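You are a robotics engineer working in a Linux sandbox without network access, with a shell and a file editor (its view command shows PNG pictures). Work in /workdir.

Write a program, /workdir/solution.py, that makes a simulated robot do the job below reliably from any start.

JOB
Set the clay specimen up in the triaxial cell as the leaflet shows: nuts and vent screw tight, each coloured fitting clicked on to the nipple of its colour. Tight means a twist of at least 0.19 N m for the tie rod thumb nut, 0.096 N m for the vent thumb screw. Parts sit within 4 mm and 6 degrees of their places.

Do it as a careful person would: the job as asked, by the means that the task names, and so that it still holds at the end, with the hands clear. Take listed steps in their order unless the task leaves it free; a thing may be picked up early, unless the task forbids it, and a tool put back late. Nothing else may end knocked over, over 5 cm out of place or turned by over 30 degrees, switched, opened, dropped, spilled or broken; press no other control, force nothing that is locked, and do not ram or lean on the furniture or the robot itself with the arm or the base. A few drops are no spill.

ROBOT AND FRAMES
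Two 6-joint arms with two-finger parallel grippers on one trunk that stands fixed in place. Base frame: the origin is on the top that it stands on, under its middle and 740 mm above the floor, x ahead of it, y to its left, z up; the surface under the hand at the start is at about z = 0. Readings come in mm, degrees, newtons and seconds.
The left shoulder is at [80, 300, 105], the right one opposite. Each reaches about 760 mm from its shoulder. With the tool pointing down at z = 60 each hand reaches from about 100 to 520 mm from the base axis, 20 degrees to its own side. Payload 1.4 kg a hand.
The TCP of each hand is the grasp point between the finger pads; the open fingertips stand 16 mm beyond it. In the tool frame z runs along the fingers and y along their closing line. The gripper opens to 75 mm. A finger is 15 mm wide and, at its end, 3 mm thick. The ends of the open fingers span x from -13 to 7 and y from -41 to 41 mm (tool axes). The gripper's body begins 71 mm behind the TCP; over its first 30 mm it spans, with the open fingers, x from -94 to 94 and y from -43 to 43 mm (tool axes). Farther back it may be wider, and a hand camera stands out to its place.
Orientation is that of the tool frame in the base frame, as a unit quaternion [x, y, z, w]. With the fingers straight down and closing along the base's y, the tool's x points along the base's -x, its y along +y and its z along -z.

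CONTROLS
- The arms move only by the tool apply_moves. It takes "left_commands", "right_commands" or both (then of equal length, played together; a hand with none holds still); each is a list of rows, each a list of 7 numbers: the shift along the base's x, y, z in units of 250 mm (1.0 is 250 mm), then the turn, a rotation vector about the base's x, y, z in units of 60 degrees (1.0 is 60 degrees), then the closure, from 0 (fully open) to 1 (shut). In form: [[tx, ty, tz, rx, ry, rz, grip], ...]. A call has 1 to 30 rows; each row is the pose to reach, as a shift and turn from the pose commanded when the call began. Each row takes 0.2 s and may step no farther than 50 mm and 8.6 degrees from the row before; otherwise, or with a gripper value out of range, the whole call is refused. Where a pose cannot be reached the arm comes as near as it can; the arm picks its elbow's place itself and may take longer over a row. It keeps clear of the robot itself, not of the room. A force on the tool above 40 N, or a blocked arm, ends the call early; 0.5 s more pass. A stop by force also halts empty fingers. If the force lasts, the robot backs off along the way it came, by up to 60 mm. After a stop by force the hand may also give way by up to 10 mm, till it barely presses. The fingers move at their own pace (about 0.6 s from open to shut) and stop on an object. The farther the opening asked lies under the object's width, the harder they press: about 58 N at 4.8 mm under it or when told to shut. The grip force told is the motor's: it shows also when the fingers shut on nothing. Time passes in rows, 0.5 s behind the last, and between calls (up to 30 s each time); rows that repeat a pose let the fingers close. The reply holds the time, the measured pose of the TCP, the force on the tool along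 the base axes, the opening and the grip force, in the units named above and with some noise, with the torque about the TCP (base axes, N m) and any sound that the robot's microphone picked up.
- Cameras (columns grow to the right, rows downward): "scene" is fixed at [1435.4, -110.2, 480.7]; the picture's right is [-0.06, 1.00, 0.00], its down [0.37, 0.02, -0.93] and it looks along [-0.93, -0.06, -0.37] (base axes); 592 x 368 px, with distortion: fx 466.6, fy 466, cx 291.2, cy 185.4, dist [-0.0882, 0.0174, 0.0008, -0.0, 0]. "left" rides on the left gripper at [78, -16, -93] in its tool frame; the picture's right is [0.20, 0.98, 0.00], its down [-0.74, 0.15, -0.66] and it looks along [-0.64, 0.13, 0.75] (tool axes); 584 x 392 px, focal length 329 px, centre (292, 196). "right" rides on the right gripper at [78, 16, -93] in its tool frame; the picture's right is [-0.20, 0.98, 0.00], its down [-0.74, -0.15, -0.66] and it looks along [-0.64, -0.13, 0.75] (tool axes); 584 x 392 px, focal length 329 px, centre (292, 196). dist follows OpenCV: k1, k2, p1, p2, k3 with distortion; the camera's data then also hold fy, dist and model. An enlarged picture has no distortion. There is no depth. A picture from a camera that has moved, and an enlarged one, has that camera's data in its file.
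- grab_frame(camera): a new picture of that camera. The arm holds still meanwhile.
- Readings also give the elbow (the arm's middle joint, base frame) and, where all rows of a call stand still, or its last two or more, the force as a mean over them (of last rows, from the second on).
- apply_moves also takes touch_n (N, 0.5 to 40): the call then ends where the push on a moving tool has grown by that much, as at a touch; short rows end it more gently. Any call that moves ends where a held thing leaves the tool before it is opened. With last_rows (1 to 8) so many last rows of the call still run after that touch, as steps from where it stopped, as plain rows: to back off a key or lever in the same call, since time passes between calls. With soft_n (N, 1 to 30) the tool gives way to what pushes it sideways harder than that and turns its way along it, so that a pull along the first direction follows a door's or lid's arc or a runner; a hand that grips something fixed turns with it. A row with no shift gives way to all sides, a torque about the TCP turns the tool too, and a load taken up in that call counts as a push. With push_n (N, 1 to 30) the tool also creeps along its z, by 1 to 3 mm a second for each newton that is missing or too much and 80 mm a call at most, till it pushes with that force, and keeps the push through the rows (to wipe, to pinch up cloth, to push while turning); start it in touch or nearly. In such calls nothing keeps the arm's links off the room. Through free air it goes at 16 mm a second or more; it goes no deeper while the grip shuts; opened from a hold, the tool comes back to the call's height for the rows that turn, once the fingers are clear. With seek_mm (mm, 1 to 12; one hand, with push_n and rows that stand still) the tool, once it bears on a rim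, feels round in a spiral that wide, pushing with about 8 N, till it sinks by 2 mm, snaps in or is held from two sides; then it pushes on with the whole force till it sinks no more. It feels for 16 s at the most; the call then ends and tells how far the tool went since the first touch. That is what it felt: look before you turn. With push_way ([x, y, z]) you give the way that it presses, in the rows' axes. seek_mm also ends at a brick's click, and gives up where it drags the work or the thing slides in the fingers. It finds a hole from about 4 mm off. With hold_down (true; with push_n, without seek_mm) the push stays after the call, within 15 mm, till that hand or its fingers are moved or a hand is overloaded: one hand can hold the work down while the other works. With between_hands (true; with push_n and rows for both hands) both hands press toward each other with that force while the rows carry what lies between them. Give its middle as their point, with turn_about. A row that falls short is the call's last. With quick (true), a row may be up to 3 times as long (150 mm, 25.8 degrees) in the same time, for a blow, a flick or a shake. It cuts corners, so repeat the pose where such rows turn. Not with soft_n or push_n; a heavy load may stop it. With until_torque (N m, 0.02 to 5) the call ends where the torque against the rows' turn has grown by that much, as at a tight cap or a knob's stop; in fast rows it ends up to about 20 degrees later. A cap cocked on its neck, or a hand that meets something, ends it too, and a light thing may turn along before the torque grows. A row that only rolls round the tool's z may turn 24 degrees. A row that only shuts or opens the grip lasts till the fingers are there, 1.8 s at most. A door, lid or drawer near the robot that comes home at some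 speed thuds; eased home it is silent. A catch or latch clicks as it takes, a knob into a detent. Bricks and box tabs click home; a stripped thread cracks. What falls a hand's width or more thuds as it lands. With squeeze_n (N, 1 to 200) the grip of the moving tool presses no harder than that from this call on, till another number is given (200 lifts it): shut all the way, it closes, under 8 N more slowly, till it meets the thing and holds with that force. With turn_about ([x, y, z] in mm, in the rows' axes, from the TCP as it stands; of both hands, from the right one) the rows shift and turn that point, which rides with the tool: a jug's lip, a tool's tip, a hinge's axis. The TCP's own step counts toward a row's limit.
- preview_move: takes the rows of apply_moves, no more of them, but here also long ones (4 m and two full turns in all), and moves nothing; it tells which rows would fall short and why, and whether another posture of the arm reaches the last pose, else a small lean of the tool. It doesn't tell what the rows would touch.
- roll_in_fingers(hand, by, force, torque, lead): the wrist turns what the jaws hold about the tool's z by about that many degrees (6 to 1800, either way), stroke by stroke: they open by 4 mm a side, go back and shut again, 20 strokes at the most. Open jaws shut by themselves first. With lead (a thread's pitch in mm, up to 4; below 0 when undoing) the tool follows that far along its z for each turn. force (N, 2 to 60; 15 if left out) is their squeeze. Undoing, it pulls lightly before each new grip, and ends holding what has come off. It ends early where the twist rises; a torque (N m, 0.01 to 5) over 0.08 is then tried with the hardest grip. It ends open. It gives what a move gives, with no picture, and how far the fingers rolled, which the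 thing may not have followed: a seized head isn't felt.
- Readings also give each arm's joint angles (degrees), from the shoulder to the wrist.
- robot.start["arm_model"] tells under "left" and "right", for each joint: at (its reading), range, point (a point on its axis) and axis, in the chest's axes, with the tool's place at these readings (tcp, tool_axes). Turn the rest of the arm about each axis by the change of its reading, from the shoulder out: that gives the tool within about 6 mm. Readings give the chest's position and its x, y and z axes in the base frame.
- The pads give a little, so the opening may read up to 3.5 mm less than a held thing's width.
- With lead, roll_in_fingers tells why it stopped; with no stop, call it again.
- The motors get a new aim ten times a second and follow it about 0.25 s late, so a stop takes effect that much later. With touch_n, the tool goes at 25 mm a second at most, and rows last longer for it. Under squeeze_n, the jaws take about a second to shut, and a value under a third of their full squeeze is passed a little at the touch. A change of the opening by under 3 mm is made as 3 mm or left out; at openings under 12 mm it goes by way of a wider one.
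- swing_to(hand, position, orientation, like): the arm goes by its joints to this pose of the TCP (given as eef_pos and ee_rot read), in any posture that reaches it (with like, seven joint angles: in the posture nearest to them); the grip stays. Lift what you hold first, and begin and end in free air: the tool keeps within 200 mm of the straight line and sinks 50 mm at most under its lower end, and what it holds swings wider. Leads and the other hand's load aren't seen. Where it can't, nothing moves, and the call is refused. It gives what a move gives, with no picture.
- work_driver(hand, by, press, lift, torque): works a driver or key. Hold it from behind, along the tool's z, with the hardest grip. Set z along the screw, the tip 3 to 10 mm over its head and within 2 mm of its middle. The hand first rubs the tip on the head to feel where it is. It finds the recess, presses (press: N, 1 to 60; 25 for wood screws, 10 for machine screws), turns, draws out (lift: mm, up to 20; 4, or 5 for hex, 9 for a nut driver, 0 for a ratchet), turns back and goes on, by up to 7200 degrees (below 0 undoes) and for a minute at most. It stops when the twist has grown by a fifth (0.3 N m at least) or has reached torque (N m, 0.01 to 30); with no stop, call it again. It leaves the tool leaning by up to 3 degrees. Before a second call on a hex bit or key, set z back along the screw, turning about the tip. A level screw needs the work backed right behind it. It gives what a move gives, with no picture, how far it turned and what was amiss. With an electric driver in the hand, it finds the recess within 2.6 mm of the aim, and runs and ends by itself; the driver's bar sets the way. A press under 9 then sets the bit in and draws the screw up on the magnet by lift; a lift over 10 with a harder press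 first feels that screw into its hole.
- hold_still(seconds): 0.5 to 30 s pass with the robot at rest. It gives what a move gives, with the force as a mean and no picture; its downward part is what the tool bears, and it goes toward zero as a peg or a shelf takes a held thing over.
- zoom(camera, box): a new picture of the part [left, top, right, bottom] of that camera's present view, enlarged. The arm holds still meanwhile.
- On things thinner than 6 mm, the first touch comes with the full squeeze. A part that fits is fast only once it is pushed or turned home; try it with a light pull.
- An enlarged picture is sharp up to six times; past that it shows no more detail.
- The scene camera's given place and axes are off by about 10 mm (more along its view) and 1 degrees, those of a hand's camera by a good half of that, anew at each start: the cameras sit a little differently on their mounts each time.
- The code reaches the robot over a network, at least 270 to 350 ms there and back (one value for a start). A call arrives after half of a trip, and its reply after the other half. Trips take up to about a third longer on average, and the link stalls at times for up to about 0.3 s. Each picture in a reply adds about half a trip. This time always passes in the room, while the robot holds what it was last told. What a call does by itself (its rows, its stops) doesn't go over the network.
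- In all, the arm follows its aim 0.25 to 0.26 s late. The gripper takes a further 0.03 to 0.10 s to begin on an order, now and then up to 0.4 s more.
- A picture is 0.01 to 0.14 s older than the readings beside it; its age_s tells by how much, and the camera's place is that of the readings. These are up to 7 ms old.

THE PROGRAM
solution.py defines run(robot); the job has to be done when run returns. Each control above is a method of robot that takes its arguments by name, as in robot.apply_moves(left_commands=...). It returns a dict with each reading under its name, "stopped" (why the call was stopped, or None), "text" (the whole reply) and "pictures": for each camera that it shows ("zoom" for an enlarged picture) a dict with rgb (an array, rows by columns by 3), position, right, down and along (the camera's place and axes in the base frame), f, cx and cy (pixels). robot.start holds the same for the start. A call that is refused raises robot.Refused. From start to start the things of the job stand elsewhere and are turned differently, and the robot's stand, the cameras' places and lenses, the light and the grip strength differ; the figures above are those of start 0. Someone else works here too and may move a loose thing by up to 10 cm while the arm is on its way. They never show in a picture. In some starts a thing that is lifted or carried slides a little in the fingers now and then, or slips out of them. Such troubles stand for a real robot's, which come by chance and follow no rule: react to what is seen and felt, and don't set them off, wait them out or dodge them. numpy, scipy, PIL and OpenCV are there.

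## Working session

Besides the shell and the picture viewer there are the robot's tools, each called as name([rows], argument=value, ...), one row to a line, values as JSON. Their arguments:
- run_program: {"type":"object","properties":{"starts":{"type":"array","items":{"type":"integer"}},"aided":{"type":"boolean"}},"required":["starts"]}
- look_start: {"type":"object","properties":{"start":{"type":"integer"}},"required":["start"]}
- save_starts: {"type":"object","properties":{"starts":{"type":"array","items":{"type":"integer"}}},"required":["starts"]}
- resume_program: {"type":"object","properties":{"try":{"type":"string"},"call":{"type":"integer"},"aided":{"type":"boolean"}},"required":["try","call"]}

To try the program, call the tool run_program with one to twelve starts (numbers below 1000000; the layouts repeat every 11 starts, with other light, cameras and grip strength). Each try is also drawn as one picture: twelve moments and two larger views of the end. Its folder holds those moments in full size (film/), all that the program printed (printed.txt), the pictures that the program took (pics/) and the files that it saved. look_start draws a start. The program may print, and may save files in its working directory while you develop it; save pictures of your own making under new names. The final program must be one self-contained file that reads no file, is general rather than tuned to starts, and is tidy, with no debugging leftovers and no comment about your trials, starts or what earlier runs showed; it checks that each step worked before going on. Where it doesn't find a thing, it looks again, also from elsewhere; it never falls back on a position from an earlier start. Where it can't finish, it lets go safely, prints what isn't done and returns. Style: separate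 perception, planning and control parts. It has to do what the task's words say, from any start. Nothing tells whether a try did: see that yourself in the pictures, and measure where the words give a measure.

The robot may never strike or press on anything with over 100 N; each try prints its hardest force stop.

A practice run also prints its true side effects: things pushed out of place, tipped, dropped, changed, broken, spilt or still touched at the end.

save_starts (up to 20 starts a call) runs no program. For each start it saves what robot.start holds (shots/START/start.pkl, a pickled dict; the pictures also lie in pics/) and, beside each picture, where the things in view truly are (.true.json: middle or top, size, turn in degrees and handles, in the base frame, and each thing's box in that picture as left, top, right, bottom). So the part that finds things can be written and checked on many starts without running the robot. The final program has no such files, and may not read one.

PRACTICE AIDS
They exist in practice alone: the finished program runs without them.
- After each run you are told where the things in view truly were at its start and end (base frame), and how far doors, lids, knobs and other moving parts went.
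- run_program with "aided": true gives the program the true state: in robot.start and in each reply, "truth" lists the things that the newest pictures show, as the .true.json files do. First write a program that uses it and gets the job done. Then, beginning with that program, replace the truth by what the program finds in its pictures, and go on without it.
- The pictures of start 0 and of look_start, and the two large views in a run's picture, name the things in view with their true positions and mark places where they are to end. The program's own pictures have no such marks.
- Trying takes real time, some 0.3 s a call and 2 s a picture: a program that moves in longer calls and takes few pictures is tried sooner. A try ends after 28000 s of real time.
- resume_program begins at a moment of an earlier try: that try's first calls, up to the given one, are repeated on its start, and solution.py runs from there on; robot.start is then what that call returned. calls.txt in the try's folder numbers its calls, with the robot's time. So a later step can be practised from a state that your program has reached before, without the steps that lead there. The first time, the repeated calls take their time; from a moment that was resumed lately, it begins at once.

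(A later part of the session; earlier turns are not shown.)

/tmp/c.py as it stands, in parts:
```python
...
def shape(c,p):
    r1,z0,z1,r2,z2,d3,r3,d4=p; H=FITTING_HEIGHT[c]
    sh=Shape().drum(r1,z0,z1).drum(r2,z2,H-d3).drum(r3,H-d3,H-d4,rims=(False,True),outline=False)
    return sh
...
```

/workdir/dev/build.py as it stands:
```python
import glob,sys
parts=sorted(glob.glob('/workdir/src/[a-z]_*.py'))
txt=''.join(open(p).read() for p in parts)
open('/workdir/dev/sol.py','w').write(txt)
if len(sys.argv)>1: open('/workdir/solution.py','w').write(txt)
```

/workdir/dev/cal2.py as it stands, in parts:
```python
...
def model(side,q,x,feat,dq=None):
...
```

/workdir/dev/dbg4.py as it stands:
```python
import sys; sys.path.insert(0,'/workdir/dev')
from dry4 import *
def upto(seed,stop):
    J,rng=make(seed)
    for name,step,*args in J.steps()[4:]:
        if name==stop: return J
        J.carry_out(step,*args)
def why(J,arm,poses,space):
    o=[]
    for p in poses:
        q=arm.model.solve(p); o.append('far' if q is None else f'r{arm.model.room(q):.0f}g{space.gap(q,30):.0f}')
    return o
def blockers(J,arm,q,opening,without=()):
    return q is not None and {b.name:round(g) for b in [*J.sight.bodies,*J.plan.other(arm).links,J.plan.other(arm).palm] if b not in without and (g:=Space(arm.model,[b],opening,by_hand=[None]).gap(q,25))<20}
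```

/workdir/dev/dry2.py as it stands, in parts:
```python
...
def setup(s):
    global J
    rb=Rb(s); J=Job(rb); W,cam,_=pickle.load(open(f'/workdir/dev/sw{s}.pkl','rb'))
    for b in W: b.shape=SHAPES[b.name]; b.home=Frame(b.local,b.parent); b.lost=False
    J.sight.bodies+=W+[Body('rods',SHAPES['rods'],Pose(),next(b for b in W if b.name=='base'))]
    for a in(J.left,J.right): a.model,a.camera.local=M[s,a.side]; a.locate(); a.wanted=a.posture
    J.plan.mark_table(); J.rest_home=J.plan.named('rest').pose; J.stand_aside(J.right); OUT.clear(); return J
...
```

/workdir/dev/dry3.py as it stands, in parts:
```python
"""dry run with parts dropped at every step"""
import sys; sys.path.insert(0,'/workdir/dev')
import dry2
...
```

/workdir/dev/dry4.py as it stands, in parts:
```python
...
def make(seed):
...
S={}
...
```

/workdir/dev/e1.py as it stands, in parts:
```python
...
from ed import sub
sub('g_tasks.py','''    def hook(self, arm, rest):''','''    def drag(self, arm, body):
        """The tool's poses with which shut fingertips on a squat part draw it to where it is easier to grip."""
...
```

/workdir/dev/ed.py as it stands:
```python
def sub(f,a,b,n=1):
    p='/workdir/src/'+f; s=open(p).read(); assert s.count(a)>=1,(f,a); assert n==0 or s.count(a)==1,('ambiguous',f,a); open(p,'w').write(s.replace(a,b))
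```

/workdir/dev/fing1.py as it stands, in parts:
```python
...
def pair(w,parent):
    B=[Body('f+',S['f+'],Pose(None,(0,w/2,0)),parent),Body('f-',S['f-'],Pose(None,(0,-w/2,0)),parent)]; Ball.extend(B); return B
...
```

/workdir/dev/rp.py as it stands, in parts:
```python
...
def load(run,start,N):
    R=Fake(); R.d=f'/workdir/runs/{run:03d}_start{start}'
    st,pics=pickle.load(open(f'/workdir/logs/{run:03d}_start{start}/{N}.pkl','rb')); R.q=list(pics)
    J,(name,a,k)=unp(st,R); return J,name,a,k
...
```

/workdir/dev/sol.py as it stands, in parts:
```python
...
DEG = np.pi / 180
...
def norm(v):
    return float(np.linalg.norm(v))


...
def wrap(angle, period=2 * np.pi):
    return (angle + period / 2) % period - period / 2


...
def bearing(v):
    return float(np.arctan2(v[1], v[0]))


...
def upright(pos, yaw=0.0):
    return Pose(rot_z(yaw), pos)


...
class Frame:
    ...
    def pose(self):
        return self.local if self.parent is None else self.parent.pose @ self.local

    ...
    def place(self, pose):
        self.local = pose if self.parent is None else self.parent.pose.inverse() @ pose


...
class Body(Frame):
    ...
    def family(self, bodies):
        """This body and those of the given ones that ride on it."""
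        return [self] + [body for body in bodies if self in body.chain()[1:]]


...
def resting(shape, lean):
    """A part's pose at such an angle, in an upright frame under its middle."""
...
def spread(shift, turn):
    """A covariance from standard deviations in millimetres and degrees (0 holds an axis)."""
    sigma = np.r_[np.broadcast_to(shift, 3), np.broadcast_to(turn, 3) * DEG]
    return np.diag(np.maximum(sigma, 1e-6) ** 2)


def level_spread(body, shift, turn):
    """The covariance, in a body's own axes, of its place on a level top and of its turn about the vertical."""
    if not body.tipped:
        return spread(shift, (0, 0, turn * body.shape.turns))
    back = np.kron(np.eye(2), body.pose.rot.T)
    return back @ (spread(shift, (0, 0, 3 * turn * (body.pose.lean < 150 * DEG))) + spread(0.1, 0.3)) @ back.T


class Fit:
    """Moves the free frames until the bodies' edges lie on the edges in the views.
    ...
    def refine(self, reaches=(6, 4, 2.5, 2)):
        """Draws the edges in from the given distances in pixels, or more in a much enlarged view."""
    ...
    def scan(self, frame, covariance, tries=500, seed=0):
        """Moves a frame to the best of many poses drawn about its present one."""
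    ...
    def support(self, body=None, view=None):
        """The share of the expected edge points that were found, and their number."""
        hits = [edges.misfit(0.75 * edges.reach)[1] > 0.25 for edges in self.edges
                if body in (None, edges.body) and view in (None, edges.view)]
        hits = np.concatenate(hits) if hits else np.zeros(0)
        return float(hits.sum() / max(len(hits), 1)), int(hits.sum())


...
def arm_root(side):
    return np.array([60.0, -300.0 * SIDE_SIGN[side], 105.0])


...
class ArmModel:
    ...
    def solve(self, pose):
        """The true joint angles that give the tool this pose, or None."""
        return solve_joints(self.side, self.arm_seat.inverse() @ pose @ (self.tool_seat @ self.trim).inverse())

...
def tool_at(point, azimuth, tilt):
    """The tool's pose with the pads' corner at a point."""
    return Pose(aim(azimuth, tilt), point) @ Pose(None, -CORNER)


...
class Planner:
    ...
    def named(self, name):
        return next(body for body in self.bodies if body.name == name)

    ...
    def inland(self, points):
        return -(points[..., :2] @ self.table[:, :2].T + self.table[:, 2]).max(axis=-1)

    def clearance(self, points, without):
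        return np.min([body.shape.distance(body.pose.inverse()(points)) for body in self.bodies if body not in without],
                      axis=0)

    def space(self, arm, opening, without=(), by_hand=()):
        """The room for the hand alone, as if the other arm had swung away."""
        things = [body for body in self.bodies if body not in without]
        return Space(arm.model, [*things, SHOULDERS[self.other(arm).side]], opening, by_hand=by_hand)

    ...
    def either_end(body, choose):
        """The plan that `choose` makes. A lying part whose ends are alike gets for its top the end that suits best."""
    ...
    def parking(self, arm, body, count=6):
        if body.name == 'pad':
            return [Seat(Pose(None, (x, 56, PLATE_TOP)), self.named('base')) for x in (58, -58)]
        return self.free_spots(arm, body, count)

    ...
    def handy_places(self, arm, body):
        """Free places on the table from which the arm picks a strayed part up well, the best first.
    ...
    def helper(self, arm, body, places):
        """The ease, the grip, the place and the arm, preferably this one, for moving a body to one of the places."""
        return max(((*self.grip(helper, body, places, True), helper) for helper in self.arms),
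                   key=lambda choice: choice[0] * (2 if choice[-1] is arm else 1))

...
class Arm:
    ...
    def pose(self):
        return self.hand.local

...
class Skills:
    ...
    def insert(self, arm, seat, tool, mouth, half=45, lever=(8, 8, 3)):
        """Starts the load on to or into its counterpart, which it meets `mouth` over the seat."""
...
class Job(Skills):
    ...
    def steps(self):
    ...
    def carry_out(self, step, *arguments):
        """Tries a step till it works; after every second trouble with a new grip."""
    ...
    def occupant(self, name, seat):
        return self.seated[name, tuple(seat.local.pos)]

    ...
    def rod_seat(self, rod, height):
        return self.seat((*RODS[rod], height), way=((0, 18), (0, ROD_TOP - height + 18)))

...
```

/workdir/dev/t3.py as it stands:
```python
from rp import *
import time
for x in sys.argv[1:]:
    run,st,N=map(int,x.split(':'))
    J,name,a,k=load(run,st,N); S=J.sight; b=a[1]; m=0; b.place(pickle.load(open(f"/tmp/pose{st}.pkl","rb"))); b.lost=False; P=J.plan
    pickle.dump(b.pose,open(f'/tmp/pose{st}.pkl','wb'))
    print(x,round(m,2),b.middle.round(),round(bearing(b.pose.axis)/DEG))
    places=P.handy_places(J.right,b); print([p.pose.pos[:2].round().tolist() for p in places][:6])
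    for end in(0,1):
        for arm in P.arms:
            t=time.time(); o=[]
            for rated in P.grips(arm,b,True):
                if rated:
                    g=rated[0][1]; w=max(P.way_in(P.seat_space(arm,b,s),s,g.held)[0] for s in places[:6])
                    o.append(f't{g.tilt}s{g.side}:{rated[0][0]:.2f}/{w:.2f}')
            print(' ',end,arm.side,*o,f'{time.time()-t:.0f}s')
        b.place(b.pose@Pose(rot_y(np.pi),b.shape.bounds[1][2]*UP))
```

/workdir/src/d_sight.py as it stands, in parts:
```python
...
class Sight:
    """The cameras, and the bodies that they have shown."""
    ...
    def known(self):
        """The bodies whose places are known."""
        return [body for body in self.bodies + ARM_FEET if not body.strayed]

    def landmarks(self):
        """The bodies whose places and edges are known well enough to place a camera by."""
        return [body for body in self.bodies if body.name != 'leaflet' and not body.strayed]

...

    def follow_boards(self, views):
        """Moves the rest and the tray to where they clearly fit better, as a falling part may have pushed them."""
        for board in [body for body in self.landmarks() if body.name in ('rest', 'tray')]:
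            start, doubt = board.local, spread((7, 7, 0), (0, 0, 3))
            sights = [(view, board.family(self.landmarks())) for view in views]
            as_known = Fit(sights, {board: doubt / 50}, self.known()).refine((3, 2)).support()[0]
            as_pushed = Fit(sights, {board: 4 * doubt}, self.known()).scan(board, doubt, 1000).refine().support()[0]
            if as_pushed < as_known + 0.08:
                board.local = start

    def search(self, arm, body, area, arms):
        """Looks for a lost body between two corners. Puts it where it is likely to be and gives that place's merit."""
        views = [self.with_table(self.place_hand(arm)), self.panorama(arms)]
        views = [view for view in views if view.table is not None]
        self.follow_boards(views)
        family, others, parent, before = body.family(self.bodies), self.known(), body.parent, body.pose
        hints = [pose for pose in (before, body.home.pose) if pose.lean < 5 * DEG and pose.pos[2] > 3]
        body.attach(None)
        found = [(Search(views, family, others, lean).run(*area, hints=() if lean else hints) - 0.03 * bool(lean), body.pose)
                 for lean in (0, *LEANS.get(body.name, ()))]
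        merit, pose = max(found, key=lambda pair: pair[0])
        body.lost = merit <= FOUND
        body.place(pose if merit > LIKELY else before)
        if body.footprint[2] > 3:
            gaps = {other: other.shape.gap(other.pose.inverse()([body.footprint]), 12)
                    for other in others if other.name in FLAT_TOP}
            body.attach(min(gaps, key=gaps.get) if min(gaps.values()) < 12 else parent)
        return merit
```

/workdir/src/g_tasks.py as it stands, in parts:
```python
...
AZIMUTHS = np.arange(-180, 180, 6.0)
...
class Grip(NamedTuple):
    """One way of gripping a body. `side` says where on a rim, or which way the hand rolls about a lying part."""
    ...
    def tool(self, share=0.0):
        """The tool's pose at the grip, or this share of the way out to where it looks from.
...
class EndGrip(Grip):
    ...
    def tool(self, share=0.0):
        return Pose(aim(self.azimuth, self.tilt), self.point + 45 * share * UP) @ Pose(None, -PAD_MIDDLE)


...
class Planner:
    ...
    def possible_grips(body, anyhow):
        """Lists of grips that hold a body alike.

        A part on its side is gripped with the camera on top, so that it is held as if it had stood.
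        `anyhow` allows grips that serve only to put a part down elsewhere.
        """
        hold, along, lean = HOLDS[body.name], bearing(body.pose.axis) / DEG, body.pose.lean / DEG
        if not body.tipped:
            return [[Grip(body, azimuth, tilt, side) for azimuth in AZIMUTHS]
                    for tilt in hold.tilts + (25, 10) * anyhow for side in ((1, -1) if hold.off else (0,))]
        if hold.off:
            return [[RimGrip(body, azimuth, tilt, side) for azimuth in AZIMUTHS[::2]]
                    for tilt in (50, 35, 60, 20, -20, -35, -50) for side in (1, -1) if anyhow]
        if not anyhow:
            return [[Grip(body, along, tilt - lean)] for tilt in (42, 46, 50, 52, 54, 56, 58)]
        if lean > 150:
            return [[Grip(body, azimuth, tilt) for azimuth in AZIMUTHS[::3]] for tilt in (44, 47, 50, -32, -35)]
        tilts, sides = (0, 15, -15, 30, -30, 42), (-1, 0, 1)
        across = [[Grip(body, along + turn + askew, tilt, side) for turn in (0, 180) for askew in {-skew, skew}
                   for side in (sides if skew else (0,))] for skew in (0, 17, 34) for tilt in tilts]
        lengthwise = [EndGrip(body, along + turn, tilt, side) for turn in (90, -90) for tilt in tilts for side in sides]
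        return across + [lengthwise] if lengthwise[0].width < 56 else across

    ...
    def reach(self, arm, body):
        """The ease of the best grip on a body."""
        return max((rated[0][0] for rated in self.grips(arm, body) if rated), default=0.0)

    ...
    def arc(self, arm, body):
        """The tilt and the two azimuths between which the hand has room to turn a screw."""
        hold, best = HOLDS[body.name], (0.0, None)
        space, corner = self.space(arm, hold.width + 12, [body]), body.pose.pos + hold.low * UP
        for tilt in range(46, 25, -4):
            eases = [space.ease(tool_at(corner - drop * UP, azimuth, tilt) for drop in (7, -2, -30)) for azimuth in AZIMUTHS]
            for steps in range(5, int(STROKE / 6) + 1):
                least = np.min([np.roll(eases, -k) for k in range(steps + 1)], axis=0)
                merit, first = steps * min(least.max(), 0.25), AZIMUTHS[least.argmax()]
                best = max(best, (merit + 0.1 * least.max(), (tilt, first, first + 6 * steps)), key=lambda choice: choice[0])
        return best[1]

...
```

```bash
cd /workdir; python3 - <<'EOF'
import sys; sys.path.insert(0,'/workdir/dev')
from ed import sub
sub('g_tasks.py',"for tilt in (50, 35, 60, 20, -20, -35, -50) for side","for tilt in (50, 60, 40, 30, 20, 5) for side")
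EOF
python3 dev/build.py; cd dev; timeout 300 python3 t3.py 76:396:17 76:399:63 | cut -c1-250; cat dry3.py | tail -50
```

```text
76:396:17 0 [ 554. -211.   45.] 47
[[405.0, 85.0], [360.0, 115.0], [315.0, 145.0], [270.0, 175.0], [225.0, 205.0], [165.0, 220.0]]
  0 left 0s
  0 right 0s
  1 left 0s
  1 right 0s
76:399:63 0 [385. 156.  45.] -63
[[420.0, 130.0], [375.0, 160.0], [330.0, 190.0], [480.0, 70.0], [525.0, 40.0], [570.0, -5.0]]
  0 left 0s
  0 right t50s1:0.58/1.00 t60s1:0.70/1.00 t40s1:0.01/0.79 1s
  1 left t50s1:0.23/1.00 t50s-1:0.34/1.00 t60s1:0.09/1.00 t60s-1:0.27/1.00 t40s1:0.23/1.00 t40s-1:0.39/1.00 t30s1:0.22/1.00 t30s-1:0.39/1.00 t20s1:0.09/1.00 t20s-1:0.34/1.00 t5s-1:0.01/0.17 3s
  1 right 0s
"""dry run with parts dropped at every step"""
import sys; sys.path.insert(0,'/workdir/dev')
import dry2
from dry2 import *
def fa(s,a,b): b.lost=False
Skills.find_again=fa
seed=int(next((x[2:] for x in sys.argv if x.startswith('-s')),0))
pk=Skills.pick; S={}
def pick(s,arm,grip):
    r=pk(s,arm,grip); b=grip.body
    if r and S['on'] and b.name not in('rest','head','chamber'):
        S['on']=False; arm.part_with(None); others=[o for o in s.sight.bodies if o is not b]
        while 1:
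            lean=rng.choice([*LEANS.get(b.name,(0,)),LEANS.get(b.name,(0,))[0]]); se=Search([],[b],others,lean)
            p=se.grounded(np.r_[arm.pose.pos[:2]+rng.normal(0,45,2),0,0][None])[0]
            b.place(upright(p[:3],rng.uniform(0,7))@se.rest)
            sk=b.pose(b.shape.skin)
            if s.plan.clearance(sk,[b]).min()>-1.5 and s.plan.inland(p)>-30: break
        gaps={o:o.shape.gap(o.pose.inverse()([b.footprint]),12) for o in others if o.name in FLAT_TOP}
        b.attach(min(gaps,key=gaps.get) if p[2]>3 else None); b.lost=True
        OUT.clear(); OUT.append(f'DROP {lean} {p[:3].round()} h{bearing(b.pose.axis)/DEG:.0f}'); arm.opening=0
        raise Trouble('slip')
    return r
Skills.pick=pick
wrap_(Skills,'make_handy',lambda s,a,r:OUT.append('HANDY'))
wrap_(Skills,'put_back',lambda s,a,r:OUT.append('BACK'))
for s in [int(x) for x in sys.argv[1:] if x[0]!='-']:
    J=setup(s); rng=np.random.default_rng(s+100*seed); print('== layout',s%11)
    for name,step,*args in J.steps()[4:]:
        if any(w in name for w in('running','tighten')): continue
        t=time.process_time(); OUT.clear(); err=''; S['on']=True
        def f(*a):
            try: step(*a)
            except Exception as e:
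                if str(e)!='slip': OUT.append('!'+str(e)); 
                if not isinstance(e,Trouble): traceback.print_exc()
                raise
        state={b:(b.local,b.parent) for b in J.sight.bodies}
        try: J.carry_out(f,*args)
        except Exception as e: err='FAILED'
        if V or err or any(o[0]=='!' for o in OUT): print(f"  {name[-14:]}: {time.process_time()-t:.0f}s"," ".join(OUT)[:170],err,flush=True)
        if err:
          try:
            for b,(l,p) in state.items(): b.local,b.parent,b.lost=l,p,False
            J.left.load=J.right.load=None; S["on"]=False; J.carry_out(step,*args)
          except Exception: break
```

```bash
cd /workdir/dev; cat > t7.py <<'EOF'
import sys; sys.path.insert(0,'/workdir/dev')
from dry2 import *
rng=np.random.default_rng(1)
for region in('start','park'):
  ok=n=0; bad=[]
  for s in(11,13,16,19):
    J=setup(s); P=J.plan; b=P.named('chamber'); home=b.pose.pos if region=='start' else P.parking(J.right,b)[0].pose.pos
    for k in range(8):
        while 1:
            p=np.r_[home[:2]+rng.normal(0,50,2)+(-30,0),0]; b.place(upright(p,rng.uniform(0,7))@resting(b.shape,90))
            if P.clearance(b.pose(b.shape.skin),[b]).min()>-1 and P.inland(p)>-40: break
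        places=P.handy_places(J.right,b); e,g,pl,h=P.either_end(b,lambda:P.helper(J.right,b,places)); n+=1; ok+=g is not None
        if not g: bad.append((p[:2].round().astype(int).tolist(),round(bearing(b.pose.axis)/DEG)%180))
  print(region,ok,n,bad,flush=True)
EOF
OMP_NUM_THREADS=1 timeout 560 python3 t7.py
```

```text
start 27 32 [([489, -277], 36), ([513, -269], 85), ([465, -308], 114), ([541, -266], 137), ([489, -306], 14)]
park 29 32 [([314, 142], 8), ([348, 168], 13), ([319, 164], 174)]
```

```bash
cd /workdir/dev; cat > t8.py <<'EOF'
from dbg4 import *
import dry4
def upto_m(seed,stop):
    J,rng=make(seed); S.update(rng=rng,log='',move=rng.choice(['specimen','chamber','head','red','blue','yellow','specimen','chamber']))
    for name,step,*args in J.steps()[4:]:
        if name==stop: return J
        J.carry_out(step,*args)
for seed,stop,nm in((76,'running nut 2 down','nut'),(98,'running the vent screw down','vent screw')):
    J=upto_m(seed,stop); P=J.plan; arm=J.right
    b=J.occupant('nut',J.rod_seat(1,NUT_SEAT)) if nm=='nut' else P.named(nm)
    print(seed,b.pose.pos.round(),'elbow',arm.model.elbow_limit,'r',norm((b.pose.pos-arm_root('right'))[:2]).round(),'bearing',bearing(b.pose.pos-arm_root('right'))/DEG)
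    hold=HOLDS[nm]; sp=P.space(arm,hold.width+12,[b]); corner=b.pose.pos+hold.low*UP
    for tilt in(58,54,50,46,42):
        print(' ',tilt,*[f'{az}:'+'/'.join(why(J,arm,[tool_at(corner-d*UP,az,tilt) for d in(7,-30)],sp)) for az in range(-24,73,16)])
EOF
OMP_NUM_THREADS=1 timeout 560 python3 t8.py; sed -n '/^class ArmModel/,/def leaned/p' ../src/f_hand.py | grep -n -A12 "def room"
```

```text
Traceback (most recent call last):
  File "/workdir/dev/t8.py", line 11, in <module>
    print(seed,b.pose.pos.round(),'elbow',arm.model.elbow_limit,'r',norm((b.pose.pos-arm_root('right'))[:2]).round(),'bearing',bearing(b.pose.pos-arm_root('right'))/DEG)
                                                                    ^^^^^^^^^^^^^^^^^^^^^^^^^^^^^^^^^^^^^^^^^^^^^^
AttributeError: 'float' object has no attribute 'round'
```

```bash
cd /workdir/dev; sed -i "s/norm((b.pose.pos-arm_root('right'))\[:2\]).round()/round(norm((b.pose.pos-arm_root('right'))[:2]))/" t8.py; OMP_NUM_THREADS=1 timeout 560 python3 t8.py; grep -A9 "def room" ../src/f_hand.py; grep -n "JOINT_LOW\|JOINT_HIGH" ../src/e_kin.py; grep -B1 -A8 "elbow_limit" ../src/f_hand.py | head -60
```

```text
76 [501. -87. 187.] elbow 63.467643509851456 r 490 bearing 25.81401454336889
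  58 -24:r7g8/r-5g20 -8:r23g4/r13g20 8:r32g4/r23g20 24:r35g7/r26g17 40:r33g5/r24g18 56:r26g7/r16g20 72:r12g8/r1g20
  54 -24:r1g8/r-13g19 -8:r17g5/r6g19 8:r26g5/r16g19 24:r29g7/r19g19 40:r27g6/r17g19 56:r20g7/r9g19 72:r6g8/r-7g19
  50 -24:r-6g8/r-24g18 -8:r11g8/r-2g18 8:r19g7/r8g18 24:r22g7/r11g18 40:r20g8/r9g18 56:r13g8/r1g18 72:r-1g8/r-16g18
  46 -24:r-13g8/r-41g18 -8:r3g8/r-11g19 8:r12g7/r-0g18 24:r15g7/r3g18 40:r13g8/r1g19 56:r6g8/r-7g19 72:r-8g8/r-28g18
  42 -24:r-23g8/far -8:r-5g8/r-23g18 8:r4g7/r-10g18 24:r7g8/r-7g19 40:r5g8/r-9g18 56:r-2g8/r-18g18 72:r-17g7/far
98 [484. -72. 175.] elbow 63.467643509851456 r 481 bearing 28.229856912492522
  58 -24:r1g6/r-13g30 -8:r20g9/r9g30 8:r29g12/r19g30 24:r33g13/r23g29 40:r32g13/r22g30 56:r26g12/r15g30 72:r13g10/r1g30
  54 -24:r-5g6/r-23g30 -8:r13g10/r1g30 8:r23g12/r12g30 24:r26g14/r16g30 40:r25g14/r15g30 56:r19g13/r8g30 72:r6g10/r-7g30
  50 -24:r-12g7/r-39g30 -8:r6g10/r-7g30 8:r16g13/r4g30 24:r20g15/r8g30 40:r19g15/r7g30 56:r12g14/r-0g30 72:r-1g11/r-17g30
  46 -24:r-21g7/far -8:r-1g10/r-18g30 8:r9g14/r-5g30 24:r12g16/r-0g30 40:r11g16/r-2g30 56:r5g14/r-9g30 72:r-8g11/r-30g30
  42 -24:r-34g7/far -8:r-10g11/r-33g30 8:r0g14/r-16g30 24:r4g16/r-11g30 40:r3g16/r-12g30 56:r-3g15/r-21g30 72:r-18g11/far
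    def room(self, true):
        """How many degrees a posture is from the joints' stops and from a straight elbow."""
        if true is None:
            return -90.0
        return min(joint_room(true), joint_room(true - self.zeros), true[2] - self.elbow_limit)
7:JOINT_LOW = np.array([-148.0, -88, 2, -88, 2, -118])
8:JOINT_HIGH = np.array([173.0, 118, 175, 88, 178, 118])
73:    return float(min((joints - JOINT_LOW).min(), (JOINT_HIGH - joints).min()))
        stretched = np.array([0, 60, self.STRAIGHTEST, 30, 90, 0])
        self.elbow_limit = self.STRAIGHTEST + max(self.shares(stretched)[2] @ self.shift, -8)

    def factors(self, joints, slack=np.zeros(6), load=0.0, push=0.0):
        """How the true joint angles change with the unknowns."""
        return np.hstack([np.eye(6), np.diag(self.torques(joints, load) - push), -np.diag(slack), self.shares(joints)])

    def true_joints(self, joints, factors):
        return joints + factors @ self.values[12:]

--
            return -90.0
        return min(joint_room(true), joint_room(true - self.zeros), true[2] - self.elbow_limit)
```

```bash
cd /workdir; python3 - <<'EOF'
import sys; sys.path.insert(0,'/workdir/dev')
from ed import sub
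sub('g_tasks.py','''        """The tilt and the two azimuths between which the hand has room to turn a screw."""''','''        """The tilt and the two azimuths between which the hand has room to turn a screw. A flat hand grips it less well."""''')
sub('g_tasks.py',"for tilt in range(46, 25, -4):","for tilt in range(58, 25, -4):")
sub('g_tasks.py','''                merit, first = steps * min(least.max(), 0.25), AZIMUTHS[least.argmax()]
                best = max(best, (merit + 0.1 * least.max(), (tilt, first, first + 6 * steps)), key=lambda choice: choice[0])
''','''                merit = (steps * min(least.max(), 0.25) + 0.1 * least.max()) * min((71 - tilt) / 25, 1)
                first = AZIMUTHS[least.argmax()]
                best = max(best, (merit, (tilt, first, first + 6 * steps)), key=lambda choice: choice[0])
''')
EOF
python3 dev/build.py; cd dev; cat > t9.py <<'EOF'
from dbg4 import *
def upto_m(seed,stop):
    J,rng=make(seed); S.update(rng=rng,log='',move=rng.choice(['specimen','chamber','head','red','blue','yellow','specimen','chamber']))
    for name,step,*args in J.steps()[4:]:
        if name==stop: return J
        J.carry_out(step,*args)
J=upto_m(64,'the head'); P=J.plan; arm=J.right; b=P.named('head')
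print(b.pose.pos.round(),b.pose.yaw/DEG,'elbow',arm.model.elbow_limit,'r',norm((b.pose.pos-arm_root('right'))[:2]),'reach',P.reach(arm,b))
sp=P.space(arm,50,by_hand=[None,b])
for t in(48,52,54,58):
    for az in(-30,-18,-6,6,18):
        g=Grip(b,az,t); print(t,az,why(J,arm,[g.tool(0),g.tool(1)],sp),blockers(J,arm,arm.model.solve(g.tool(0)),50,[b]),end=' | ')
    print()
EOF
OMP_NUM_THREADS=1 timeout 560 python3 t9.py
```

```text
[ 657. -411.    0.] 166.7185229412899 elbow 48.623039993210966 r 606.8001479609651 reach 0.0
48 -30 ['r21g-9', 'r22g2'] {'leaflet': -9} | 48 -18 ['r25g-11', 'r26g-0'] {'leaflet': -11} | 48 -6 ['r25g-16', 'r27g-5'] {'leaflet': -16} | 48 6 ['r22g-23', 'r23g-14'] {'leaflet': -23} | 48 18 ['r16g-33', 'r16g-26'] {'leaflet': -33} | 
52 -30 ['r28g-4', 'r29g5'] {'specimen': 12, 'base': 12, 'leaflet': -4, 'rest': 12, 'disc': 12, 'pad': 12, 'tray': 12, 'nut': 12, 'washer': 12, 'ram': 12, 'vent screw': 12, 'yellow': 12, 'red': 12, 'blue': 12, 'chamber': 12, 'trunk': 12, 'rods': 12, 'link': 12, 'palm': 12} | 52 -18 ['r32g-6', 'r33g5'] {'specimen': 12, 'base': 12, 'leaflet': -6, 'rest': 12, 'disc': 12, 'pad': 12, 'tray': 12, 'nut': 12, 'washer': 12, 'ram': 12, 'vent screw': 12, 'yellow': 12, 'red': 12, 'blue': 12, 'chamber': 12, 'trunk': 12, 'rods': 12, 'link': 12, 'palm': 12} | 52 -6 ['r32g-12', 'r34g-0'] {'specimen': 12, 'base': 12, 'leaflet': -12, 'rest': 12, 'disc': 12, 'pad': 12, 'tray': 12, 'nut': 12, 'washer': 12, 'ram': 12, 'vent screw': 12, 'yellow': 12, 'red': 12, 'blue': 12, 'chamber': 12, 'trunk': 12, 'rods': 12, 'link': 12, 'palm': 12} | 52 6 ['r29g-19', 'r31g-9'] {'specimen': 12, 'base': 12, 'leaflet': -19, 'rest': 12, 'disc': 12, 'pad': 12, 'tray': 12, 'nut': 12, 'washer': 12, 'ram': 12, 'vent screw': 12, 'yellow': 12, 'red': 12, 'blue': 12,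 'chamber': 12, 'trunk': 12, 'rods': 12, 'link': 12, 'palm': 12} | 52 18 ['r23g-30', 'r24g-22'] {'specimen': 12, 'base': 12, 'leaflet': -30, 'rest': 12, 'disc': 12, 'pad': 12, 'tray': 12, 'nut': 12, 'washer': 12, 'ram': 12, 'vent screw': 12, 'yellow': 12, 'red': 12, 'blue': 12, 'chamber': 12, 'trunk': 12, 'rods': 12, 'link': 12, 'palm': 12} | 
54 -30 ['r31g-1', 'r32g8'] {'specimen': 7, 'base': 7, 'leaflet': -1, 'rest': 7, 'disc': 7, 'pad': 7, 'tray': 7, 'nut': 7, 'washer': 7, 'ram': 7, 'vent screw': 7, 'yellow': 7, 'red': 7, 'blue': 7, 'chamber': 7, 'trunk': 7, 'rods': 7, 'link': 7, 'palm': 7} | 54 -18 ['r35g-4', 'r36g8'] {'specimen': 7, 'base': 7, 'leaflet': -4, 'rest': 7, 'disc': 7, 'pad': 7, 'tray': 7, 'nut': 7, 'washer': 7, 'ram': 7, 'vent screw': 7, 'yellow': 7, 'red': 7, 'blue': 7, 'chamber': 7, 'trunk': 7, 'rods': 7, 'link': 7, 'palm': 7} | 54 -6 ['r35g-10', 'r37g2'] {'specimen': 7, 'base': 7, 'leaflet': -10, 'rest': 7, 'disc': 7, 'pad': 7, 'tray': 7, 'nut': 7, 'washer': 7, 'ram': 7, 'vent screw': 7, 'yellow': 7, 'red': 7, 'blue': 7, 'chamber': 7, 'trunk': 7, 'rods': 7, 'link': 7, 'palm': 7} | 54 6 ['r33g-18', 'r34g-7'] {'specimen': 7, 'base': 7, 'leaflet': -18, 'rest': 7, 'disc': 7, 'pad': 7, 'tray': 7, 'nut': 7, 'washer': 7, 'ram': 7, 'vent screw': 7, 'yellow': 7, 'red': 7, 'blue': 7, 'chamber': 7, 'trunk': 7, 'rods': 7, 'link': 7, 'palm': 7} | 54 18 ['r26g-29', 'r27g-20'] {'specimen': 7, 'base': 7, 'leaflet': -29, 'rest': 7, 'disc': 7, 'pad': 7, 'tray': 7, 'nut': 7, 'washer': 7, 'ram': 7, 'vent screw': 7, 'yellow': 7, 'red': 7, 'blue': 7, 'chamber': 7, 'trunk': 7, 'rods': 7, 'link': 7, 'palm': 7} | 
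58 -30 ['r37g-4', 'r38g13'] {'specimen': -4, 'base': -4, 'leaflet': -4, 'rest': -4, 'disc': -4, 'pad': -4, 'tray': -4, 'nut': -4, 'washer': -4, 'ram': -4, 'vent screw': -4, 'yellow': -4, 'red': -4, 'blue': -4, 'chamber': -4, 'trunk': -4, 'rods': -4, 'link': -4, 'palm': -4} | 58 -18 ['r41g-4', 'r42g11'] {'specimen': -4, 'base': -4, 'leaflet': -4, 'rest': -4, 'disc': -4, 'pad': -4, 'tray': -4, 'nut': -4, 'washer': -4, 'ram': -4, 'vent screw': -4, 'yellow': -4, 'red': -4, 'blue': -4, 'chamber': -4, 'trunk': -4, 'rods': -4, 'link': -4, 'palm': -4} | 58 -6 ['r41g-7', 'r43g5'] {'specimen': -4, 'base': -4, 'leaflet': -7, 'rest': -4, 'disc': -4, 'pad': -4, 'tray': -4, 'nut': -4, 'washer': -4, 'ram': -4, 'vent screw': -4, 'yellow': -4, 'red': -4, 'blue': -4, 'chamber': -4, 'trunk': -4, 'rods': -4, 'link': -4, 'palm': -4} | 58 6 ['r38g-16', 'r40g-4'] {'specimen': -4, 'base': -4, 'leaflet': -16, 'rest': -4, 'disc': -4, 'pad': -4, 'tray': -4, 'nut': -4, 'washer': -4, 'ram': -4, 'vent screw': -4, 'yellow': -4, 'red': -4, 'blue': -4, 'chamber': -4, 'trunk': -4, 'rods': -4, 'link': -4, 'palm': -4} | 58 18 ['r32g-27', 'r33g-17'] {'specimen': -4, 'base': -4, 'leaflet': -27, 'rest': -4, 'disc': -4, 'pad': -4, 'tray': -4, 'nut': -4, 'washer': -4, 'ram': -4, 'vent screw': -4, 'yellow': -4, 'red': -4, 'blue': -4, 'chamber': -4, 'trunk': -4, 'rods': -4, 'link': -4, 'palm': -4} | 
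```

```bash
cd /workdir; python3 - <<'EOF'
import sys; sys.path.insert(0,'/workdir/dev')
from ed import sub
sub('d_sight.py','''    def follow_boards(self, views):
        """Moves the rest and the tray to where they clearly fit better, as a falling part may have pushed them."""
        for board in [body for body in self.landmarks() if body.name in ('rest', 'tray')]:
            start, doubt = board.local, spread((7, 7, 0), (0, 0, 3))
            sights = [(view, board.family(self.landmarks())) for view in views]
            as_known = Fit(sights, {board: doubt / 50}, self.known()).refine((3, 2)).support()[0]
            as_pushed = Fit(sights, {board: 4 * doubt}, self.known()).scan(board, doubt, 1000).refine().support()[0]
            if as_pushed < as_known + 0.08:
                board.local = start
''','''    def follow_pushed(self, views):
        """Moves the larger things on the table to where they clearly fit better, as a falling part may push them."""
        for body in self.landmarks():
            if body.name in ('rest', 'tray', 'base', 'specimen') and body.parent is None and not body.tipped:
                start, sights = body.local, [(view, body.family(self.landmarks())) for view in views]
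                held = Fit(sights, {body: level_spread(body, (1, 1, 0), 0.4)}, self.known())
                found = [(held.refine((3, 2)).support()[0] + 0.08, start)]
                for shift in (7, 16):
                    body.local, doubt = start, level_spread(body, (shift, shift, 0), 0.4 * shift)
                    fit = Fit(sights, {body: 4 * doubt}, self.known()).scan(body, doubt, 1000).refine()
                    share, count = fit.support()
                    found.append((share * (count > 40), body.local))
                body.local = max(found, key=lambda pair: pair[0])[1]
''')
sub('d_sight.py',"self.follow_boards(views)","self.follow_pushed(views)")
EOF
python3 dev/build.py; cd dev; cat > t10.py <<'EOF'
from rp import *
import glob,re,time
class Done(Exception): pass
fp=Sight.follow_pushed
def f(s,views):
    b0={b:b.pose for b in s.bodies}; t=time.time(); fp(s,views)
    print(x,{b.name:((b.pose.pos-p.pos)[:2].round().tolist(),round(wrap(b.pose.yaw-p.yaw)/DEG)) for b,p in b0.items() if b.parent is None and norm(b.pose.pos-p.pos)>.01},f'{time.time()-t:.0f}s',flush=True); raise Done
Sight.follow_pushed=f
for x in sys.argv[1:]:
    run,st,N=map(int,x.split(':'))
    J,name,a,k=load(run,st,N)
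    try: J.sight.search(*a)
    except Done: pass
EOF
L=""; for s in 391 392 393 395 397 399 400 401; do for n in $(grep -oE "search#[0-9]+" ../logs/076_start$s/log.txt | cut -d# -f2 | head -2); do L="$L 76:$s:$n"; done; done; timeout 560 python3 t10.py 76:396:16 76:396:17 76:398:37 68:374:102 $L
```

```text
76:396:16 {'specimen': ([24.0, -18.0], 0)} 4s
76:396:17 {'specimen': ([24.0, -18.0], 0)} 5s
76:398:37 {'base': ([-20.0, 18.0], -14)} 5s
68:374:102 {'tray': ([9.0, 15.0], 8)} 6s
76:391:31 {} 5s
76:391:35 {} 5s
76:392:20 {} 6s
76:392:23 {} 5s
76:393:16 {} 4s
76:393:22 {} 4s
76:395:18 {} 5s
76:395:54 {} 4s
76:397:12 {} 5s
76:397:13 {} 5s
76:399:31 {} 4s
76:399:35 {} 5s
76:400:31 {} 4s
76:400:35 {'rest': ([4.0, -2.0], 0)} 4s
76:401:31 {} 4s
76:401:57 {} 5s
```

```bash
cd /workdir; python3 dev/launch.py; mkdir -p /tmp/bg && cp dev/sol.py /tmp/bg/; cd dev; (OMP_NUM_THREADS=1 nohup nice -n 15 timeout 4500 python3 dry4.py -m 100 170 > /tmp/d4.txt 2>&1 &)
```

```text
smoke ok
/workdir/dev/frozen/30050909
```

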